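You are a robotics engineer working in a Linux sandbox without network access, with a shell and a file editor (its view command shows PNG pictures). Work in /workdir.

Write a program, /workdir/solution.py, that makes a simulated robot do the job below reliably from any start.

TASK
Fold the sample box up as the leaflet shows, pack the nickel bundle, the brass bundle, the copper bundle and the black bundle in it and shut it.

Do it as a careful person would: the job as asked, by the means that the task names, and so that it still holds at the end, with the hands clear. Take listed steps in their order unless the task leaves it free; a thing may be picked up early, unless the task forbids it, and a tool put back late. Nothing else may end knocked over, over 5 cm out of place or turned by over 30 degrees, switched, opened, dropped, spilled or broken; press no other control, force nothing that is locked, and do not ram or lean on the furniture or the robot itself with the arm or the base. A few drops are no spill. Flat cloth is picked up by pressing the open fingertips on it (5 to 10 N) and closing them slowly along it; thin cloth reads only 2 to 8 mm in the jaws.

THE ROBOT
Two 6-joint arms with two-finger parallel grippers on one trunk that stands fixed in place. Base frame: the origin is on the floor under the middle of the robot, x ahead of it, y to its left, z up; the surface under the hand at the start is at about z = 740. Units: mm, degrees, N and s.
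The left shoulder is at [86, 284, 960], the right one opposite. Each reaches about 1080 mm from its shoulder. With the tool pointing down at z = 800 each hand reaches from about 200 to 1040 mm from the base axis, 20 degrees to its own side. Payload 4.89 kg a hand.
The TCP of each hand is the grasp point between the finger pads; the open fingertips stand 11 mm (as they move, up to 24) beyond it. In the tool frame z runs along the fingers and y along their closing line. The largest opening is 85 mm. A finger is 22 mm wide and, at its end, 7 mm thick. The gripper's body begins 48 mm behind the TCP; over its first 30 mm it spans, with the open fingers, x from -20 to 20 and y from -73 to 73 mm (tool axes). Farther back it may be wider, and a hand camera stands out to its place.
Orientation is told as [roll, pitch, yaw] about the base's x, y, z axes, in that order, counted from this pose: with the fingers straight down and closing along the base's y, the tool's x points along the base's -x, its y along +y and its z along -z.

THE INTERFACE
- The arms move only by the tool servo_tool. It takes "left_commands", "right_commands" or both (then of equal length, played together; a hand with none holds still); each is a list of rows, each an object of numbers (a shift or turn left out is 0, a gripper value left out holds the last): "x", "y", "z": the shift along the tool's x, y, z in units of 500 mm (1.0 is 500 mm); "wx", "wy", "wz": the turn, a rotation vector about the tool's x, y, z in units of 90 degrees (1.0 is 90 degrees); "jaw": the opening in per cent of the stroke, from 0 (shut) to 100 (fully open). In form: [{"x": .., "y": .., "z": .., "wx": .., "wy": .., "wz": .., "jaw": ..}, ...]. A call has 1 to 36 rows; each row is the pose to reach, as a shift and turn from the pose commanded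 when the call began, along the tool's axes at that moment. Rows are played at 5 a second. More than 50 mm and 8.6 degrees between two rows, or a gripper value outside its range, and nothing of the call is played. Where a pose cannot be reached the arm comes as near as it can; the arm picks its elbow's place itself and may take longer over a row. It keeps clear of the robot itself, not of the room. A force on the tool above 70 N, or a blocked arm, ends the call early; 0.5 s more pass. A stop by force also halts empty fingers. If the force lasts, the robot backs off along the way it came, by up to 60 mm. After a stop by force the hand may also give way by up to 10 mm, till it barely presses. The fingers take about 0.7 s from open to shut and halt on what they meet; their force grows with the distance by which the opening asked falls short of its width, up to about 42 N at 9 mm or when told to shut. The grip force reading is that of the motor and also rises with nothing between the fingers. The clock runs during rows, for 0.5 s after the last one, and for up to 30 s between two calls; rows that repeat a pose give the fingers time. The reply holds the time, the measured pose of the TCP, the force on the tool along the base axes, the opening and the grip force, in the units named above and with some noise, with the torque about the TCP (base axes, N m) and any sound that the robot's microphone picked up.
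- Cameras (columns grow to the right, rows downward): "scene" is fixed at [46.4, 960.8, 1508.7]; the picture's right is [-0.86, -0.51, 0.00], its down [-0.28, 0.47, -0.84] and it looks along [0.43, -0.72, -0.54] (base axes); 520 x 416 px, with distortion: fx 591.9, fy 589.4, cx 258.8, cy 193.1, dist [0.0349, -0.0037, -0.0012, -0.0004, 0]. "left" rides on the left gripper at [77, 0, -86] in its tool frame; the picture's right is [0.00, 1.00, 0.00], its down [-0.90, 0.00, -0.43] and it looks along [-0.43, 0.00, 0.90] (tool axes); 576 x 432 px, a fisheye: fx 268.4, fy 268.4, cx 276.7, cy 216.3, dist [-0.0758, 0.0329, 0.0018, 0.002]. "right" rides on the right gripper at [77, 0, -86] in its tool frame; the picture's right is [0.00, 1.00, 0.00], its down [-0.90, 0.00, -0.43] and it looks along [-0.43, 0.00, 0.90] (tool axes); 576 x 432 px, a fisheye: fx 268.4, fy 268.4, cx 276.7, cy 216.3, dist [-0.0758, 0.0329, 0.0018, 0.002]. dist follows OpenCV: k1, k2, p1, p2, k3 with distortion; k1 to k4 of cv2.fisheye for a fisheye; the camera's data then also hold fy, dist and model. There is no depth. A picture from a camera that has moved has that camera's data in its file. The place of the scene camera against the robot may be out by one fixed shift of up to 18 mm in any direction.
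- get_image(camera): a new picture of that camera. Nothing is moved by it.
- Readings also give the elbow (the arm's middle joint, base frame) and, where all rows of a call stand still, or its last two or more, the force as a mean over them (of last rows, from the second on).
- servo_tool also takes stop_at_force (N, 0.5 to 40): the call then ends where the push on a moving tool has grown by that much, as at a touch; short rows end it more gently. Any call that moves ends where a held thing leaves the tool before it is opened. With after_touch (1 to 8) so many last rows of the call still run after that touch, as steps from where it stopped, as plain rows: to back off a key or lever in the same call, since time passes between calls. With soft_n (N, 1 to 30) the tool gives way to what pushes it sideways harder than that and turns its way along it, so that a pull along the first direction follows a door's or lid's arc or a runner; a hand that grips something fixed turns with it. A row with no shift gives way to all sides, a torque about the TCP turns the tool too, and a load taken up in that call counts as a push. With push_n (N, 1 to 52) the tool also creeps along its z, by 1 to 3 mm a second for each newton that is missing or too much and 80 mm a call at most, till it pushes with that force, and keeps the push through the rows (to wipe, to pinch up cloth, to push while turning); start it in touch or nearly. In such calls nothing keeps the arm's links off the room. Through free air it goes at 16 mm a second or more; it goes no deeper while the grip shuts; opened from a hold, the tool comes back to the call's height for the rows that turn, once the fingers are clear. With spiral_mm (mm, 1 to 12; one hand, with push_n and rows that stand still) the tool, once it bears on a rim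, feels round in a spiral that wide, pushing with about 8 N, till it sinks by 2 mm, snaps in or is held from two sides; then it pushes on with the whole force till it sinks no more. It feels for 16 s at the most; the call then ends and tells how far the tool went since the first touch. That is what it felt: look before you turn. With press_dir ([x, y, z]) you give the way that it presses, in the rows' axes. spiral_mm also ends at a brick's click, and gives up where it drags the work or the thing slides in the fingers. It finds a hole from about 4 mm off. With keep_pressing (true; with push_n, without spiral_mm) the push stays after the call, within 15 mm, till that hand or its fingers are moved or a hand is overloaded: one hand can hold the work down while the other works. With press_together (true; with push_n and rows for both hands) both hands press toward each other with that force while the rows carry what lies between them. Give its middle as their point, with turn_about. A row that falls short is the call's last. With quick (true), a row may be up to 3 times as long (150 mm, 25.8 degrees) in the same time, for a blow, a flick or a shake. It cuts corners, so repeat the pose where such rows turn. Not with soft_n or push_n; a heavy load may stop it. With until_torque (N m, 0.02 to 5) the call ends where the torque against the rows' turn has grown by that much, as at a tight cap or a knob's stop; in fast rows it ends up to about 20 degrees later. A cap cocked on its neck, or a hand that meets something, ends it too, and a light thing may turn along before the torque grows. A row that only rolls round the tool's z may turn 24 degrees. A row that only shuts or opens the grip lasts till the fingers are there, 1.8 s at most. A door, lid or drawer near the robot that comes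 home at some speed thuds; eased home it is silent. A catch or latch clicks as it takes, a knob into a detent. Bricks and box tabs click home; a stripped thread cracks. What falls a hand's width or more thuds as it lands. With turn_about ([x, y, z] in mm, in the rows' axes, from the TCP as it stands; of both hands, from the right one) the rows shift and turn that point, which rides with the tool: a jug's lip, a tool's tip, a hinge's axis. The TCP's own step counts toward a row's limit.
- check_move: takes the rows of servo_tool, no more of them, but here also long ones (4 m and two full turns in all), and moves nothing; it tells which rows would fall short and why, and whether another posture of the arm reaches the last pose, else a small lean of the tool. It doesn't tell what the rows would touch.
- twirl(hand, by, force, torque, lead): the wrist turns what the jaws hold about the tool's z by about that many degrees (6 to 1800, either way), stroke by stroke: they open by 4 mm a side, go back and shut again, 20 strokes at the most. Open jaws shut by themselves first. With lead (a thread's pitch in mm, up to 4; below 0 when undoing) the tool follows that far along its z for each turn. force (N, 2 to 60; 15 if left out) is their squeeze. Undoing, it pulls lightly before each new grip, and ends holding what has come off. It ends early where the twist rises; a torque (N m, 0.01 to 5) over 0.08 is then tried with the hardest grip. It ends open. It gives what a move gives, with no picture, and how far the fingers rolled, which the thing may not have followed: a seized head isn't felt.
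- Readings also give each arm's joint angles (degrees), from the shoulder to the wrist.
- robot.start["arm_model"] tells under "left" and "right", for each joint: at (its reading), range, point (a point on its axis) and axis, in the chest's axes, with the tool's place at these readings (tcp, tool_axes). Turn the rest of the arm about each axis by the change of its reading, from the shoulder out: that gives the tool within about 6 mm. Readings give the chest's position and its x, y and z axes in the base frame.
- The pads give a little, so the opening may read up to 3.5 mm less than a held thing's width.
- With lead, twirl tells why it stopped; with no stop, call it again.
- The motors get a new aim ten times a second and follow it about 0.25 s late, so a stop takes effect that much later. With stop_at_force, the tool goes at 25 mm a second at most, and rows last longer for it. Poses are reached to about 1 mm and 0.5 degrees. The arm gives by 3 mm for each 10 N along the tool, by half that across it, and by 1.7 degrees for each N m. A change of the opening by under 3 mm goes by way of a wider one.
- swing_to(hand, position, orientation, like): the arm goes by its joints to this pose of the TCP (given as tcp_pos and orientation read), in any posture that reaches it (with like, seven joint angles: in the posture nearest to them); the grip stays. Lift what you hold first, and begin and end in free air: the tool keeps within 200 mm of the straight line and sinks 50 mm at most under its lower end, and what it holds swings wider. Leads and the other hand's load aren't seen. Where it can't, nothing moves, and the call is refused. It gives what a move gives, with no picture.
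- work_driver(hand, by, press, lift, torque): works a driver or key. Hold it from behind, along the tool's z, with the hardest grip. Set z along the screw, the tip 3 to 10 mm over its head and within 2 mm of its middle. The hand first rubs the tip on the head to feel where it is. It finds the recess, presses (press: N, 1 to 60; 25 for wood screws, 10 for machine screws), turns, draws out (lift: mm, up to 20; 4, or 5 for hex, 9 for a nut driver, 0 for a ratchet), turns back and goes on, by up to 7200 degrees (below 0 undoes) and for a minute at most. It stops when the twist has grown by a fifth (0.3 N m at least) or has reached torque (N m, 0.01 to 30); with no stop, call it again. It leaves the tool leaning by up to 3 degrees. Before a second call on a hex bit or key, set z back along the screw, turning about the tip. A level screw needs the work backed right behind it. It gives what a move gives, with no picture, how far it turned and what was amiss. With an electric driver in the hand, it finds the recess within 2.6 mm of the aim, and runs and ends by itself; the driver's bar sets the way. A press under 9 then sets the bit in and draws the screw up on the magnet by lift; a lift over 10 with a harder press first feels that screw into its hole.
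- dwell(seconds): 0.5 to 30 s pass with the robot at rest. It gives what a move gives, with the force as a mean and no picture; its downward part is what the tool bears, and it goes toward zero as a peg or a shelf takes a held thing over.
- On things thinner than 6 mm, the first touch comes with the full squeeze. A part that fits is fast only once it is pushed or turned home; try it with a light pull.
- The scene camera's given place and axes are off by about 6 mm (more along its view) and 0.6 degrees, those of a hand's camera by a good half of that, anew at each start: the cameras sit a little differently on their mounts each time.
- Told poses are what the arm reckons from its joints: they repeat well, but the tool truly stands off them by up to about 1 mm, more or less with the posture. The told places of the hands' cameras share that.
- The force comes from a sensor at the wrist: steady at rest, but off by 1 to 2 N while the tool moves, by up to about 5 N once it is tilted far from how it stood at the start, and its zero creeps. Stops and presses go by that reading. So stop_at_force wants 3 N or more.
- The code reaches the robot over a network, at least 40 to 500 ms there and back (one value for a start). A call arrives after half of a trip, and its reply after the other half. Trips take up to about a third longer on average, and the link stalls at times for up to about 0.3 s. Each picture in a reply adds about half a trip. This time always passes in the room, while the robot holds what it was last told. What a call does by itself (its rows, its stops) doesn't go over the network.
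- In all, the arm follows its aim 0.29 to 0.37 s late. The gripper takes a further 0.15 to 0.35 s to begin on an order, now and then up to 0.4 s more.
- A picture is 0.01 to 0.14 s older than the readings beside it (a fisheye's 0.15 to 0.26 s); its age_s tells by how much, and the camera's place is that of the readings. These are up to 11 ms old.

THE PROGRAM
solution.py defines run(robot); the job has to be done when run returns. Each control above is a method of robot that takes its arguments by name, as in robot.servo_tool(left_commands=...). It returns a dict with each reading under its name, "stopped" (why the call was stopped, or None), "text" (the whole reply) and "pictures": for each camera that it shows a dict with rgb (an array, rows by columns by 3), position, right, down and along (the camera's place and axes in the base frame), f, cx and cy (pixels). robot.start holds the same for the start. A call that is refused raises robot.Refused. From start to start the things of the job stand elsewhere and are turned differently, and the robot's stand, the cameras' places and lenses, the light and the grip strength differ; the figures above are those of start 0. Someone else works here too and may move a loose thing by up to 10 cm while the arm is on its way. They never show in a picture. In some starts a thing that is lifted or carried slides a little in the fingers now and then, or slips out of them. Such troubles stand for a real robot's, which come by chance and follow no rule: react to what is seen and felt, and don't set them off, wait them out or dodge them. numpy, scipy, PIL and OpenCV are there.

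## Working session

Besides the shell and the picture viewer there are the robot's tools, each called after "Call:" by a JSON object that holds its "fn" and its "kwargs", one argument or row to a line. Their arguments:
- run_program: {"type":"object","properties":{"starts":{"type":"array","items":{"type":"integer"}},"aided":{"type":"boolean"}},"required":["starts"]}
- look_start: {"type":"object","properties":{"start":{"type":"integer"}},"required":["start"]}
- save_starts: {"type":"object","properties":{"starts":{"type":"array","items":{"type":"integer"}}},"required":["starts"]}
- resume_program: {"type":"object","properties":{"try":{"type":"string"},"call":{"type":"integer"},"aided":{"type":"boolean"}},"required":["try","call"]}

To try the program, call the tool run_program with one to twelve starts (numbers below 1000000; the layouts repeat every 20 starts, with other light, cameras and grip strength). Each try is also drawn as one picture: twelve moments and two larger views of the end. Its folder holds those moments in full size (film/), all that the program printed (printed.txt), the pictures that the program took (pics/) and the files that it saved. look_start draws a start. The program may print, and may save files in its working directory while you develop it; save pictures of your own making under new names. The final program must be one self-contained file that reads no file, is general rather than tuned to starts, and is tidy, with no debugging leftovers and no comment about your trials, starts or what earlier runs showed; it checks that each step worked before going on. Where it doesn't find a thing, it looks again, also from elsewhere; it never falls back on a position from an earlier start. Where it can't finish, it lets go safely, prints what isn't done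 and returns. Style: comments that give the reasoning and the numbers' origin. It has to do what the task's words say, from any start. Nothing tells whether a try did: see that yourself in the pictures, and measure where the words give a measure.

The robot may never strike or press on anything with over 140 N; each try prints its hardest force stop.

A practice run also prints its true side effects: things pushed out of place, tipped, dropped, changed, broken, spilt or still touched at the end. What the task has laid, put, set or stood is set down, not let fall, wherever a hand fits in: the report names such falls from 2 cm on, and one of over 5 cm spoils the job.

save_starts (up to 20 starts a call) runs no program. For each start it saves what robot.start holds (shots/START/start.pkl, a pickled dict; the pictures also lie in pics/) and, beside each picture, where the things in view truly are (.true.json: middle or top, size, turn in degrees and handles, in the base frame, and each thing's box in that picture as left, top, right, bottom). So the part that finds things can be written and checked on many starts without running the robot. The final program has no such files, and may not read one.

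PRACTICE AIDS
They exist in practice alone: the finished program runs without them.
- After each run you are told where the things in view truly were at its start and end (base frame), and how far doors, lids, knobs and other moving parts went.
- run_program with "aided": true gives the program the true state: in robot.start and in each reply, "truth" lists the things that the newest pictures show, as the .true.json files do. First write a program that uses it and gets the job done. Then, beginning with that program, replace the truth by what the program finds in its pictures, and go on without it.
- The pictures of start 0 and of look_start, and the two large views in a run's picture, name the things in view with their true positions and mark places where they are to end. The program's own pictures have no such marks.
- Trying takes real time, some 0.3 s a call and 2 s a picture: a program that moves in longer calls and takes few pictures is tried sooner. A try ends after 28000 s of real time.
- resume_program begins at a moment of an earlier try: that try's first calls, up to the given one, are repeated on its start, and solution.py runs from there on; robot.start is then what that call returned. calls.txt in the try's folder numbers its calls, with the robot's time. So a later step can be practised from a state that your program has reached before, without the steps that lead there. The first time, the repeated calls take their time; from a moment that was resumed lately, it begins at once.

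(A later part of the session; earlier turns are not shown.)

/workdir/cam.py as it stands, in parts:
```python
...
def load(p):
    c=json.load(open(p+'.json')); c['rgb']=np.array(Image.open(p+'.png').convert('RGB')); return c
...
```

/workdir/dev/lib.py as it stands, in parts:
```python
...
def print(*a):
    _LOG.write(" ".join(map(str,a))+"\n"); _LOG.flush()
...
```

View /workdir/pics/t.png

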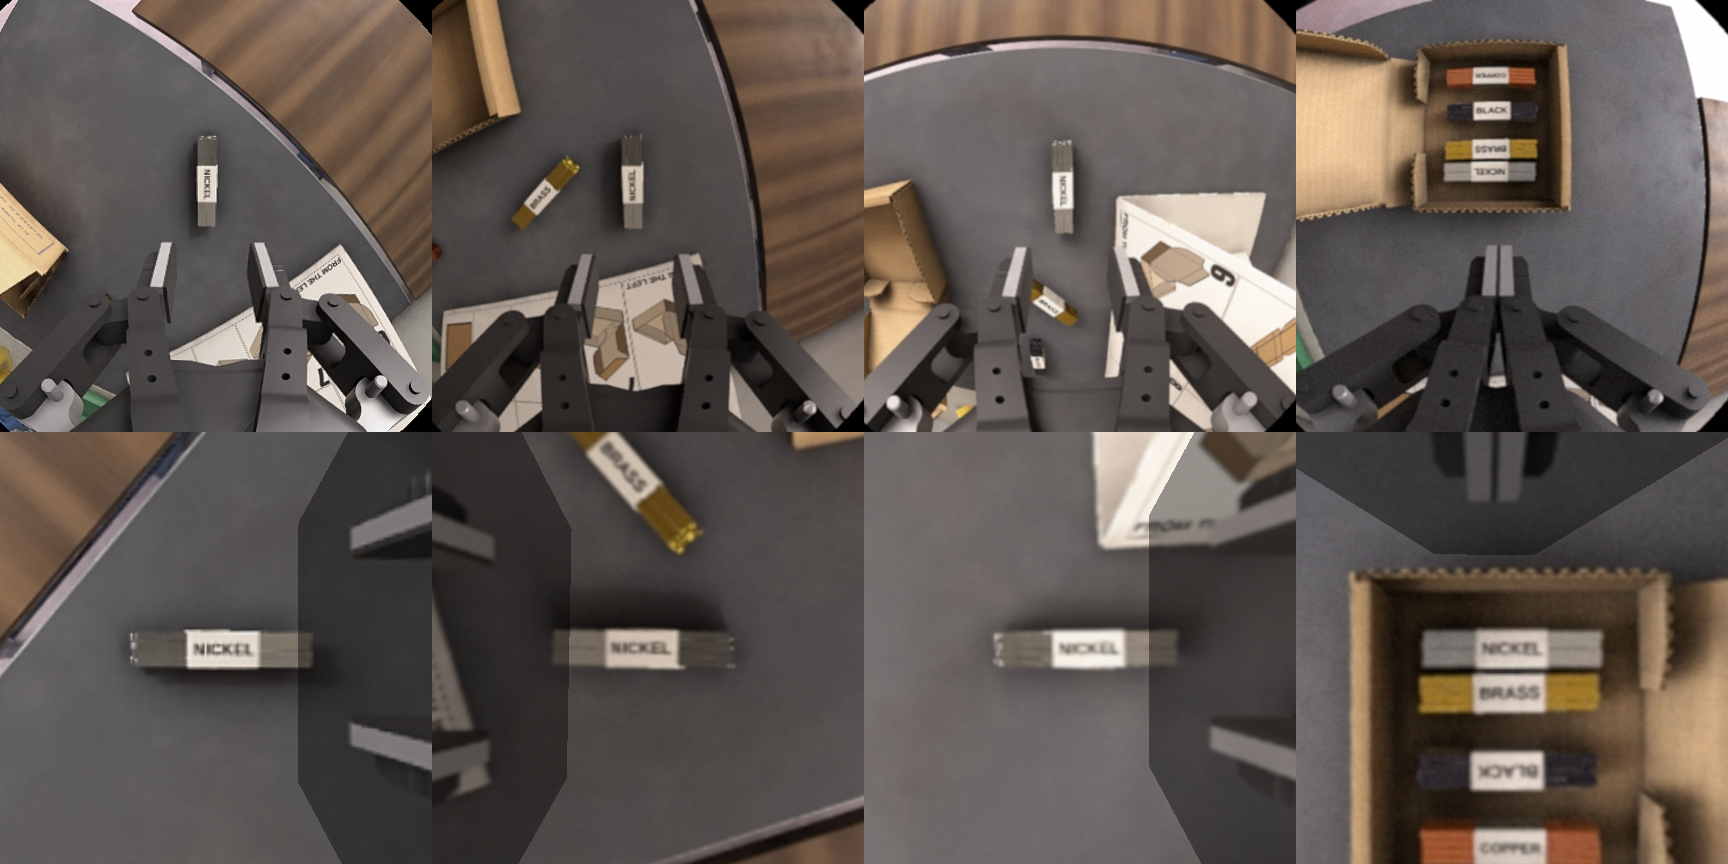

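```bash
cd /workdir; W=150 ./P 037/33 9 70 | cut -d' ' -f3- | sed -n '9,34p'; echo; W=150 ./P 037/35 9 70 | cut -d' ' -f3- | sed -n '11,30p'; for d in runs/033_start* runs/037_start*; do echo -n "${d#runs/}:"; awk '/^== step 9/{s=1} /^== step 10/{s=0} s&&/press_tabs/{n++} s&&/click/&&/heard/{printf " click@%d",n} END{printf "  "}' $d/log.txt; done; python - <<'E'
import pickle,numpy as np
s=pickle.load(open('shots/0/start.pkl','rb')); m=s['arm_model']['left']
for j in (m['joints'] if 'joints' in m else m): print(j)
E
```

```text
latch_front_wall:1119  F(37.8,-57.0,24.6) F(1,5,5) j28.1 | FRW=90 WT=16 IW=121 NS=84 NFE=90 FS=84 FFE=90 
latch_front_wall:1119  F(37.8,-58.0,22.7) F(2,9,7) j21.8 | WT=24 IW=123 NS=85 FS=85 
latch_front_wall:1119  F(37.6,-60.2,21.2) F(1,11,6) j17.6 | WT=33 IW=125 NS=86 FS=86 
latch_front_wall:1119  F(37.7,-63.2,18.5) F(-0,10,1) j12.5 | WT=48 IW=123 NS=87 FS=87 box=449,-1,y153 
latch_front_wall:1120  F(37.6,-64.8,17.2) F(-2,4,1) j9.4 | FRW=91 WT=57 IW=122 
unpin:883  R(1.9,29.9,13.4) F(-1,1,2) | WT=58 IW=121 box=449,1,y153 
unpin:885  R(1.8,29.7,114.3) F(-1,2,2) | NS=88 FS=88 box=449,0,y153 
press_tabs_home:1145  R(-44.2,-65.4,100.6) F(-1,1,1) | WT=59 box=449,1,y153 
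press_tabs_home:1146  R(-44.3,-66.0,61.5) F(-0,1,2) |  
press_tabs_home:1147  R(-44.1,-65.9,52.3) F(-0,1,3) | IW=120 STOP row 6 (right hand): the force on the tool changed by as much as was asked
press_tabs_home:1150  R(-45.0,-68.6,48.8) F(4,-2,31) | WT=60 box=450,0,y153 
press_tabs_home:1153  F(37.8,-65.9,16.9) F(2,-0,12) j9.4 | IW=119 
press_tabs_home:1153  F(37.7,-65.8,16.9) F(-2,0,0) j9.4 | WT=61 
press_tabs_home:1153  F(37.9,-65.8,16.1) F(0,1,-0) j11.3 | IW=116 box=449,0,y153 
press_tabs_home:1156  R(-44.4,-65.7,51.8) F(-1,0,1) | FRW=90 WT=57 IW=119 box=447,1,y151 
press_tabs_home:1157  F(37.8,-65.7,17.3) F(0,2,-0) j9.8 | FRW=91 WT=58 IW=121 box=448,0,y152 
press_tabs_home:1150  R(-45.5,-69.1,47.4) F(3,-4,33) | WT=59 IW=120 
press_tabs_home:1153  F(37.7,-65.2,16.6) F(3,3,9) j9.4 | WT=60 
press_tabs_home:1153  F(37.9,-65.4,16.6) F(1,2,3) j9.4 | IW=119 
press_tabs_home:1153  F(37.3,-65.3,16.0) F(1,2,-0) j11.3 | IW=117 
press_tabs_home:1156  R(-43.7,-65.4,51.3) F(-0,0,0) | FRW=90 WT=56 IW=119 box=446,0,y150 
press_tabs_home:1157  F(37.8,-66.1,16.6) F(1,3,-1) j9.8 | FRW=91 WT=58 IW=121 box=448,0,y152 
press_tabs_home:1150  R(-45.5,-69.7,47.2) F(4,-3,38) | WT=59 IW=120 box=448,0,y153 
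press_tabs_home:1153  F(37.8,-65.4,15.9) F(1,0,9) j9.4 | WT=60 
press_tabs_home:1153  F(37.7,-65.4,15.9) F(-2,-0,0) j9.4 | IW=119 
press_tabs_home:1153  F(37.9,-65.4,15.5) F(-1,2,-0) j10.9 | WT=61 IW=117 

latch_front_wall:1119  F(37.6,-60.7,20.8) F(1,5,2) j17.7 | FRW=91 WT=30 IW=128 box=368,-41,y157 
latch_front_wall:1119  F(37.5,-63.3,19.7) F(-0,2,4) j13.3 | WT=44 IW=125 NS=88 FS=88 
latch_front_wall:1120  F(37.5,-65.0,19.0) F(-1,-3,2) j9.3 | WT=56 IW=122 
unpin:883  R(5.0,28.9,15.3) F(-1,-0,0) | WT=58 IW=121 box=367,-42,y157 
unpin:885  R(4.8,28.7,115.1) F(-1,-0,0) |  
press_tabs_home:1145  R(-45.1,-65.2,100.8) F(-1,-1,2) | WT=59 
press_tabs_home:1146  R(-45.2,-65.1,60.4) F(-1,-1,1) |  
press_tabs_home:1147  R(-45.5,-65.9,52.6) F(-1,-2,2) | IW=120 STOP row 6 (right hand): the force on the tool changed by as much as was asked
press_tabs_home:1150  R(-46.8,-68.5,47.9) F(1,-7,31) |  
press_tabs_home:1153  F(37.6,-63.7,18.6) F(1,-1,13) j9.3 | WT=60 IW=119 box=367,-43,y157 
press_tabs_home:1153  F(37.5,-63.7,18.5) F(-3,-0,0) j9.3 |  
press_tabs_home:1153  F(37.5,-63.5,18.5) F(-1,1,-1) j10.7 | WT=61 IW=116 box=367,-43,y156 
press_tabs_home:1156  R(-45.4,-65.1,52.3) F(-1,-1,1) | FRW=90 WT=56 IW=120 box=365,-42,y155 
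press_tabs_home:1157  F(37.5,-63.7,18.5) F(-0,1,-0) j9.3 | FRW=91 WT=58 IW=121 box=367,-43,y157 
press_tabs_home:1150  R(-46.6,-68.9,47.6) F(2,-5,35) | WT=59 IW=120 
press_tabs_home:1153  F(37.4,-63.6,18.4) F(1,1,12) j9.3 | WT=60 
press_tabs_home:1153  F(37.5,-63.5,18.3) F(-3,-1,0) j9.3 | FRW=90 WT=62 IW=118 
press_tabs_home:1153  F(37.2,-63.9,18.6) F(-0,1,-0) j10.7 | FRW=91 WT=63 IW=115 box=367,-43,y156 
press_tabs_home:1156  R(-45.3,-64.9,52.6) F(-1,-1,1) | FRW=90 WT=57 IW=119 box=363,-43,y153 
press_tabs_home:1157  F(37.8,-63.9,18.5) F(-1,0,0) j9.3 | FRW=91 WT=58 IW=121 box=366,-42,y157 
033_start1: click@12  033_start10:  033_start14: click@6  033_start17: click@5  033_start18:  033_start3:  033_start5: click@6  033_start6: click@6  037_start18: click@5  037_start23: click@6  037_start24: click@7  037_start27: click@7  037_start28: click@5  037_start29: click@5  037_start31: click@5  037_start32: click@6  037_start33: click@29  037_start35: click@29  037_start36: click@6  037_start39: click@6  at
range
point
axis
slides
tcp
tool_axes
```

```bash
cd /workdir && wc -l src/*.py && cat src/a_model.py
```

```text
  121 src/a_model.py
  317 src/b_vision.py
  186 src/c_rig.py
   49 src/d_plan.py
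  693 src/e_job.py
    9 src/x_reach.py
   99 src/z_dev.py
 1474 total
"""Fold the sample box, pack the four bundles in it and shut it.

Lengths are in mm, angles in degrees, forces in N. Most places are given in the box's own frame:
its origin is on the table under the middle of the base, Y runs toward the lid, X across toward the
robot, Z up. The "front" hand is the one at the front wall's end, the "rear" hand the one at the lid's.
"""
import contextlib
import copy
import re

import cv2
import numpy as np
from scipy.optimize import least_squares, linear_sum_assignment
from scipy.spatial.transform import Rotation

UP = np.array([0.0, 0.0, 1.0])
TABLE = 740.0                       # height of the work surface
SIDE = {"left": 1, "right": -1}     # the sign of y on each arm's side


class Hitch(Exception):
    """Something is not as this try at a step expects: look again and begin the step anew."""


def unit(v):
    v = np.asarray(v, float)
    return v / np.linalg.norm(v, axis=-1, keepdims=True)


def spoke(angle):
    return np.array([np.cos(np.radians(angle)), np.sin(np.radians(angle))])


def turn(axis, angle):
    return cv2.Rodrigues(unit(axis) * np.radians(angle))[0]


def wrap(angle):
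    return (angle + 180) % 360 - 180


# ---------------------------------------------------------------------------------------------------
# The box: fourteen stiff panels joined by creases, measured on pictures of the flat blank
# ---------------------------------------------------------------------------------------------------
CARD = 3.0  # thickness; the creases turn about lines half-way up


def both_halves(half):
    return half + [(-x, y) for x, y in half[::-1]]


# name: (the panel that it hangs on, a point of the crease, the way out from the crease, outline)
PANELS = {
    "base": (None, (0, 0), (0, 1), both_halves([(76.5, -69), (76.5, 69)])),
    "front wall": ("base", (0, -69), (0, -1), both_halves([(77.5, -69), (77.5, -112)])),
    "wall top": ("front wall", (0, -112), (0, -1), both_halves([(73, -112), (73, -119)])),
    "inner wall": ("wall top", (0, -119), (0, -1),
                   both_halves([(73.5, -119), (71, -160), (58, -160), (58, -163), (26, -163), (26, -160)])),
    "back wall": ("base", (0, 69), (0, 1), both_halves([(77, 69), (77, 112)])),
    "lid": ("back wall", (0, 112), (0, 1), both_halves([(72, 112), (72, 240)])),
    "flap": ("lid", (0, 240), (0, 1), both_halves([(67.5, 240), (55.5, 276)])),
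}
FLANKS = {"near": 1, "far": -1}
for flank, sign in FLANKS.items():
    for part, parent, (hinge_x, hinge_y), (out_x, out_y), outline in (
            ("side", "base", (76.5, 0), (1, 0), [(76.5, -66), (120, -66), (120, 66), (76.5, 66)]),
            ("front ear", flank + " side", (0, -66), (0, -1),
             [(79.5, -66), (79.5, -121), (107.5, -121), (118, -100), (118, -66)]),
            ("back ear", flank + " side", (0, 66), (0, 1),
             [(79.5, 66), (79.5, 117), (108, 117), (118, 97), (118, 66)]),
            ("wing", "lid", (72, 0), (1, 0), [(72, 120), (93.5, 129.5), (107.5, 160), (107.5, 222), (72, 234)])):
        PANELS[f"{flank} {part}"] = (parent, (sign * hinge_x, hinge_y), (sign * out_x, out_y),
                                     [(sign * x, y) for x, y in outline])


class Box:
    """Where the box lies (x, y and the heading of its Y) and how far each crease is bent."""

    def __init__(self, place):
        self.place = np.array(place, float)
        self.handed = -1 if spoke(self.place[2])[1] > 0 else 1  # mirrors X so that it points at the robot
        self.bend = dict.fromkeys(PANELS, 0.0)

    def changed(self, place=None, bend=()):
        other = copy.copy(self)
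        other.place = np.array(self.place if place is None else place, float)
        other.bend = {**self.bend, **dict(bend)}
        return other

    def axes(self):
        c, s = spoke(self.place[2])
        return np.array([[self.handed * s, -self.handed * c, 0], [c, s, 0], UP])

    def vector(self, v):
        return np.asarray(v, float) @ self.axes()

    def point(self, p):
        return self.vector(p) + [self.place[0], self.place[1], TABLE]

    def local(self, p):
        return (np.asarray(p, float) - self.point((0, 0, 0))) @ self.axes().T

    def holds(self, place):
        """Whether a bundle with its middle at this place lies in the tray."""
        return np.all(abs(self.local([*place[:2], TABLE])[:2]) < (68, 57))

    def moves(self):
        """For each panel, the rotation and the shift that take it from the flat blank to where it is."""
        moves = {None: (np.eye(3), np.zeros(3))}
        for name, (parent, hinge, out, _) in PANELS.items():
            own, hinge = turn((out[1], -out[0], 0), self.bend[name]), np.array([*hinge, CARD / 2])
            rotation, shift = moves[parent]
            moves[name] = rotation @ own, rotation @ (hinge - own @ hinge) + shift
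        return [moves[name] for name in PANELS]

    def faces(self):
        """The corners of both faces of each panel, in the base frame."""
        return [self.point(np.c_[outline, np.full(len(outline), z)] @ rotation.T + shift)
                for (*_, outline), (rotation, shift) in zip(PANELS.values(), self.moves()) for z in (0, CARD)]
```

```bash
cd /workdir && cat src/b_vision.py
```

```text
# ---------------------------------------------------------------------------------------------------
# Seeing
# ---------------------------------------------------------------------------------------------------
LENS = np.array([77.0, 0.0, -86.0])  # a hand camera's place in the tool frame
SHUT = 23.5                          # how far the shut fingertips stand beyond the TCP


def gripper_covers(p, opening):
    """Whether points (tool frame) lie within the gripper's outline, with 5 mm to spare.

    From the fingertips back it widens by 0.65 mm a side for each mm, up to the body's 73 mm.
    """
    behind = SHUT + 5 - p[..., 2]
    return (behind > 0) & (abs(p[..., 1]) < np.minimum(opening / 2 + 12 + 0.65 * behind, 80))


# Corners of a hull round a whole hand, from the fingertips by the body and the camera to the wrist (tool frame).
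HAND_HULL = np.array([(x, y * sign, z) for xs, y, z in (((-14, 14), 12, 27), ((-22, 22), 75, -45), ((-40, 105), 40, -85),
                                                        ((-55, 55), 55, -290)) for x in xs for sign in (-1, 1)])


class View:
    """One picture of a hand camera, with the camera's place put right by its calibration."""

    def __init__(self, picture, hand, poses, opening, correction):
        self.picture, self.hand, self.tool, self.opening = picture, hand, poses[hand][1], opening
        self.other_hand = next(at + HAND_HULL @ axes.T for name, (at, axes, _) in poses.items() if name != hand)
        self.mount(correction)

    def mount(self, correction):
        """The correction is a shift (mm) and a turn (degrees) in the camera's own axes."""
        told = np.array([self.picture[k] for k in ("right", "down", "along")], float)
        self.eye = np.asarray(self.picture["position"], float) + correction[:3] @ told
        self.axes = Rotation.from_rotvec(np.radians(correction[3:])).as_matrix() @ told

    def flatten(self, grid, height=0.0):
        """The picture laid on a level plane, and where it shows the scene, not a hand or the lens's rim."""
        rays = grid.points(height) - self.eye
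        x, y, z = np.moveaxis(rays @ self.axes.T, -1, 0)
        r = np.hypot(x, y) + 1e-9
        angle = np.arctan2(r, z)
        scale = angle * (1 + sum(k * angle ** (2 * i + 2) for i, k in enumerate(self.picture["dist"]))) / r
        u = (self.picture["cx"] + self.picture["f"] * x * scale).astype(np.float32)
        v = (self.picture["cy"] + self.picture["fy"] * y * scale).astype(np.float32)
        rgb = np.asarray(self.picture["rgb"], np.float32)
        seen = (angle < 1.04) & (u > 1) & (u < rgb.shape[1] - 2) & (v > 1) & (v < rgb.shape[0] - 2)
        own = rays @ self.tool
        for face in (20, -11):  # the planes of the gripper's face toward the camera and of the fingers' far one
            steps = (face - LENS[0]) / np.minimum(own[..., :1], -1e-6)
            seen &= ~gripper_covers(LENS + own * steps, self.opening)
        seen &= grid.draw([cv2.convexHull(np.float32(self.cast(self.other_hand, height)))[:, 0]]) == 0
        return cv2.remap(rgb, u, v, cv2.INTER_LINEAR), seen

    def cast(self, points, height=0.0):
        """Where the lines of sight through these points meet a level plane."""
        rays = points - self.eye
        return (self.eye + rays * (TABLE + height - self.eye[2]) / np.minimum(rays[..., 2:], -1))[..., :2]


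class Grid:
    """A square raster on the table, centred on a point."""

    def __init__(self, middle, half, cell):
        self.cell, self.size = cell, 2 * int(half / cell) + 1
        self.corner = np.asarray(middle[:2], float) - cell * (self.size // 2)

    def points(self, height):
        x, y = np.meshgrid(*(start + self.cell * np.arange(self.size) for start in self.corner))
        return np.stack([x, y, np.full(x.shape, TABLE + height)], -1)

    def read(self, image, xy):
        at = ((xy - self.corner) / self.cell).astype(np.float32).reshape(len(xy), -1, 2)
        values = cv2.remap(np.asarray(image, np.float32), at[..., 0], at[..., 1], cv2.INTER_LINEAR)
        return values.reshape(xy.shape[:-1] + image.shape[2:])

    def draw(self, polygons):
        mask = np.zeros((self.size, self.size), np.uint8)
        for polygon in polygons:
            cv2.fillPoly(mask, [np.round((polygon - self.corner) / self.cell * 8).astype(np.int32)], 1, shift=3)
        return mask.astype(np.float32)


def warmth(rgb):
    """log(red / blue): about 0.5 higher on the tan card than on the grey table, in light and in shade."""
    return np.log((rgb[..., 0] + 6) / (rgb[..., 2] + 6))


def silhouette(view, box, grid):
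    return grid.draw(map(view.cast, box.faces()))


def search_box(view, box, within, headings):
    """The coarse place of the box: where its silhouette is most warm inside and cool just outside."""
    cell, half = 4.0, 340
    scene, small = Grid(box.place, half + within, cell), Grid(box.place, half, cell)
    rgb, seen = view.flatten(scene)
    warm = warmth(rgb)
    # Clipping keeps things that are far warmer than card (brass, a yellow cloth) from counting for more.
    cool = np.percentile(warm[seen], 25)
    warm = np.where(seen, np.clip(warm - cool, 0.1, 0.45), 0.27).astype(np.float32) - 0.27
    best = (-np.inf, None)
    for heading in headings:
        mask = silhouette(view, box.changed([*box.place[:2], heading]), small)
        rim = mask - cv2.GaussianBlur(mask, (0, 0), 12 / cell)
        scores = cv2.matchTemplate(warm, rim, cv2.TM_CCORR) / abs(rim).sum()
        _, score, _, at = cv2.minMaxLoc(scores)
        if score > best[0]:
            best = score, [*(box.place[:2] + cell * (np.array(at) - len(scores) // 2)), heading]
    return best[1]


def rim_samples():
    """Points 5 mm apart on the flat blank's rims, as (panel's number, point, way along the rim, way out)."""
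    for number, (*_, outline) in enumerate(PANELS.values()):
        corners = np.c_[outline, np.full(len(outline), CARD / 2)]
        for a, b in zip(corners, np.roll(corners, -1, 0)):
            along, out = unit(b - a), np.cross(unit(b - a), UP)
            for distance in np.arange(4, np.linalg.norm(b - a) - 3.9, 5):
                yield number, a + along * distance, along, out * np.sign(out @ (a - corners.mean(0)))


class Edges:
    """The card's outline in one view, found by looking across the model's silhouette."""

    SAMPLES = [np.array(column) for column in zip(*rim_samples())]

    def __init__(self, view, box, span):
        self.view, self.samples = view, self.SAMPLES
        grid = Grid(box.point((0, 55, 0)), 300, 1.0)
        rgb, seen = view.flatten(grid)
        # Of the two edges of a 3 mm rim, the one that bounds the card depends on where the eye is.
        points, along, outward, normal = self.placed(box)
        face = -np.sign(np.sum((view.eye - points) * normal, 1) * np.sum((view.eye - points) * outward, 1))
        self.samples = [self.samples[0], self.samples[1] + np.outer(face, UP) * CARD / 2, *self.samples[2:]]
        points = self.placed(box)[0]
        spot = view.cast(points)
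        normal = unit(view.cast(points + along) - spot) @ [[0, 1], [-1, 0]]
        normal *= np.sign(np.sum(normal * (view.cast(points + outward) - spot), 1))[:, None]
        steps = np.arange(-span - 4, span + 4.1, 0.5)
        line = spot[:, None] + normal[:, None] * steps[:, None]
        mask = grid.read(silhouette(view, box, grid), line)
        usable = ((mask[:, steps > 2.4].max(1) < 0.5) & (mask[:, (steps < -2) & (steps > -6)].min(1) > 0.5)
                  & (grid.read(seen, line).min(1) > 0.9))
        # Red minus blue mixes linearly in a blurred edge, so its steepest fall is the edge's place.
        profile = grid.read(rgb, line)
        fall = -np.gradient(cv2.GaussianBlur(profile[..., 0] - profile[..., 2], (9, 1), 1.5), axis=1)
        peak, rows = fall[:, 8:-8].argmax(1) + 8, np.arange(len(points))
        before, at, after = (fall[rows, peak + k] for k in (-1, 0, 1))
        offset = steps[peak] + 0.5 * np.clip((after - before) / (2 * (2 * at - before - after) + 1e-9), -1, 1)
        found = usable & (warmth(profile[rows, peak - 7]) - warmth(profile[rows, peak + 7]) > 0.2)
        hits = np.c_[spot + normal * offset[:, None], np.full(len(spot), TABLE)]
        self.expected = usable.sum()
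        self.samples = [column[found] for column in self.samples]
        self.rays = unit(hits[found] - view.eye) @ view.axes.T  # camera frame, so a calibration can move them

    def placed(self, box):
        """The samples on this box, in the base frame: points, ways along and out, and their panels' normals."""
        numbers, *vectors = self.samples
        rotation, shift = (np.array(part)[numbers] for part in zip(*box.moves()))
        points, along, out = (np.einsum("nij,nj->ni", rotation, v) for v in vectors)
        return box.point(points + shift), box.vector(along), box.vector(out), box.vector(rotation[:, :, 2])

    def misses(self, box):
        """By how many mm each line of sight passes its edge of the model."""
        points, along, *_ = self.placed(box)
        return np.sum((points - self.view.eye) * unit(np.cross(along, self.rays @ self.view.axes)), 1)


def fit_box(views, box, correction=None):
    """Refine the box's place on its edges; given their camera's `correction`, refine that in place too.

    Flat panels are exactly flat, bent ones only known to some degrees, so their bends give way in the fit.
    Returns the box and the share of the expected edge points that lie within 1.5 mm of the model.
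    """
    bent = [name for name in PANELS if box.bend[name]]
    start = np.r_[box.place, [box.bend[name] for name in bent]]

    def model(values):
        for view in views if correction is not None else ():
            view.mount(values[-6:])
        return box.changed(values[:3], zip(bent, values[3:]))

    def misses(values):
        trial = model(values)
        return np.concatenate([e.misses(trial) for e in edges])

    def costs(values):
        # Far misses are other edges and count for little. Weak pulls keep the box near how it was, and the
        # camera near its told mount (4 mm, 0.4 degrees).
        pulls = (values - np.r_[start, np.zeros(6)]) * ([0.05] * 3 + [0.5] * len(bent) + [0.15] * 3 + [1.5] * 3)
        miss = misses(values)
        return np.r_[np.sign(miss) * tolerance * np.sqrt(np.log1p((miss / tolerance) ** 2)), pulls]

    values = np.r_[start, np.zeros(6) if correction is None else correction]
    for span, tolerance in ((12, 2.0), (6, 1.0), (3, 0.6)):
        edges = [Edges(view, model(values), span) for view in views]
        values = least_squares(costs, values, max_nfev=15).x
    share = np.sum(abs(misses(values)) < 1.5) / max(40, sum(e.expected for e in edges))
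    if correction is not None:
        correction[:] = values[-6:]
    return box.changed(values[:3]), share


def measure_bend(view, box, name, angles):
    """The bend of one crease at which the model's silhouette covers most card and least table."""
    grid = Grid(box.point((0, 55, 0)), 330, 1.5)
    rgb, seen = view.flatten(grid)
    warm = warmth(rgb)
    round_about = cv2.dilate(silhouette(view, box, grid), np.ones((41, 41))) > silhouette(view, box, grid)
    vote = np.clip((warm - np.percentile(warm[seen & round_about], 35) - 0.25) / 0.12, -1, 1) * seen
    scores = np.array([np.sum(vote * silhouette(view, box.changed(bend={name: a}), grid)) for a in angles])
    # Where the panel hides in front of other card, a run of angles scores alike: take its middle.
    return float(np.median(np.asarray(angles)[scores >= scores.max() - 8]))


BUNDLES = ("nickel", "brass", "copper", "black")
BUNDLE = np.array([86.0, 17.0, 18.0])  # length, width, height; a white band 34 mm long goes round the middle


def gap_to_bundle(spots, place):
    """How far these points of the table lie outside a bundle; negative inside it."""
    beyond = abs((spots - place[:2]) @ np.column_stack([spoke(place[2]), spoke(place[2] + 90)])) - BUNDLE[:2] / 2
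    return np.linalg.norm(np.maximum(beyond, 0), axis=-1) + np.minimum(beyond.max(-1), 0)


def bundle_zones(grid, tone, poses):
    """Mean tones of 5 x 3 zones laid on each (x, y, heading): the band, the ends and the table round them."""
    spread = np.array([(a, b) for a in (-1, -0.4, 0.4, 1) for b in (-1, 0, 1)])
    zones = np.array([[a, b] + spread * [length, 6.5 if b == 0 else 4]
                      for a, length in ((-51, 4), (-33, 8), (0, 15), (33, 8), (51, 4)) for b in (-17, 0, 17)])
    along, across = spoke(poses[:, 2]).T[:, None, None], spoke(poses[:, 2] + 90).T[:, None, None]
    points = poses[:, None, None, :2] + along * zones[..., :1] + across * zones[..., 1:]
    return grid.read(tone, points).mean(2).reshape(-1, 5, 3, 3)


def bundle_contrast(zones):
    """Is greatest at the pose where the zones' borders lie on the bundle's."""
    white, ends = zones.min(-1), zones[:, 1:4:2, 1]
    band = 2 * white[:, 2, 1] - white[:, 2, ::2].mean(1) - white[:, 1:4:2, 1].mean(1)
    flanks = abs(zones[:, 1:4:2, ::2] - ends[:, :, None]).max(-1).reshape(-1, 4)
    return 0.4 * band + np.sort(flanks, axis=1)[:, :3].mean(1) + 0.3 * abs(zones[:, ::4, 1] - ends).max(-1).mean(1)


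def bundle_likeness(zones):
    """How much one pose's zones look like each of the four bundles, from 0 to 1."""
    around = np.vstack([zones[:, 0], zones[:, 2], zones[::4, 1]])
    unlike = np.sort(abs(around - around[:, None]).max(-1), axis=1)
    commonest = unlike[:, :6].sum(1).argmin()
    table = around[commonest]
    band, ends = zones[2, 1] - table, zones[1:4:2, 1] - table
    # A corner of the leaflet is as white beside the "band" as in it; only dark ends make up for that.
    apart = band.min() - (zones[2, ::2] - table).min(1).max() + 2 * max(0, -ends.max())
    evidence = np.clip([(band.min() - 0.08) / 0.2,                  # the band is lighter than the table
                        (band.min() - ends.min(1).max()) / 0.2,     # and than the ends
                        (apart - 0.05) / 0.25,
                        (abs(ends).max(1).min() - 0.08) / 0.15,     # both ends differ from the table
                        (1 - abs(ends[0] - ends[1]).max()) / 0.6], 0, 1)  # but not from each other
    # Plain table has to lie round it: in 9 of the 12 zones for grey nickel, in fewer for the striking metals.
    alone = np.clip([(0.35 - unlike[commonest, :count].mean()) / 0.2 for count in (9, 7, 7, 6)], 0, 1)
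    alone[0] *= np.clip((zones[1:4:2, 1:2, 0] - zones[1:4:2, ::2, 0]).min() / 0.2, 0, 1)  # lighter than all four flanks
    # The metals by their ends' tone against the table: red over green, green over blue, lightness.
    red, green, blue = ends.mean(0)
    looks = np.array([red - green, green - blue, np.clip(green, -0.35, 0.3)])
    misfit = (looks - [[0.03, 0.08, 0.3], [0.2, 0.85, 0.15], [0.52, 0.45, 0], [0, 0, -0.35]]) * [2.5, 1.3, 1.5]
    return evidence.prod() * alone * np.exp(-np.sum(misfit ** 2, axis=1))


def white_bands(view, middle, radius, floor=0.0):
    """Each light patch near a point, as the (x, y, heading) that a bundle there would have and its zones.

    On the plane at half its height a bundle's picture is centred on it from wherever it is seen.
    """
    grid = Grid(middle, radius + 70, 1.5)
    points = grid.points(0)[..., :2]
    nearby = np.stack(np.meshgrid(np.arange(-8, 9, 2), np.arange(-8, 9, 2), np.arange(0, 180, 5)), -1).reshape(-1, 3)
    rgb, seen = view.flatten(grid, floor + BUNDLE[2] / 2)
    tone = np.log(cv2.GaussianBlur(rgb, (0, 0), 1) + 12)
    white = tone.min(-1)
    blobs = cv2.GaussianBlur(white, (0, 0), 5) - cv2.GaussianBlur(white, (0, 0), 14)
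    peaks = (blobs > 0.04) & (blobs == cv2.dilate(blobs, np.ones((13, 13))))
    peaks &= cv2.erode(np.uint8(seen), np.ones((15, 15))) > 0
    for spot in points[peaks & (np.linalg.norm(points - middle[:2], axis=-1) < radius)]:
        poses = nearby + [*spot, 0]
        pose = poses[bundle_contrast(bundle_zones(grid, tone, poses)).argmax()]
        # A glint on a metal end can outshine the band, so the true middle may lie further along.
        poses = pose + np.outer(np.arange(-36, 37, 3), [*spoke(pose[2]), 0])
        poses = nearby + poses[bundle_contrast(bundle_zones(grid, tone, poses)).argmax()] * [1, 1, 0]
        zones = bundle_zones(grid, tone, poses)
        contrast = bundle_contrast(zones)
        best = contrast.argmax()
        poses[:, 2] = poses[best, 2] + wrap(2 * (poses[:, 2] - poses[best, 2])) / 2
        yield np.average(poses, axis=0, weights=np.maximum(contrast - contrast[best] + 0.06, 0)), zones[best]


def bundles_in_tray(view, box):
    """The (x, y, heading) of the bundles in the tray, where a band is over twice as light in blue as the card."""
    places = []
    for place, zones in sorted(white_bands(view, box.place, 90, CARD), key=lambda band: -bundle_contrast(band[1][None])[0]):
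        if (box.holds(place) and zones[2, 1, 2] - np.median(zones[:, ::2, 2]) > 0.8
                and all(gap_to_bundle(place[:2], other) > 2 for other in places)):
            places.append(place)
    return places


def find_bundles(views, middle, radius):
    """The bundles on the table near a point, as {name: (x, y, heading)}. The view from most nearly above counts most."""
    found = [(place, bundle_likeness(zones) * unit(view.eye - [*place[:2], TABLE])[2])
             for view in views for place, zones in white_bands(view, middle, radius)]
    places, gains = [], []
    for place, gain in sorted(found, key=lambda f: -f[1].max()):
        if all(np.linalg.norm(place[:2] - other[:2]) > 20 for other in places):
            places.append(place)
            gains.append(gain)
    gains = np.reshape(gains, (-1, len(BUNDLES)))
    return {BUNDLES[b]: places[p] for p, b in zip(*linear_sum_assignment(-gains)) if gains[p, b] > 0.15}
```

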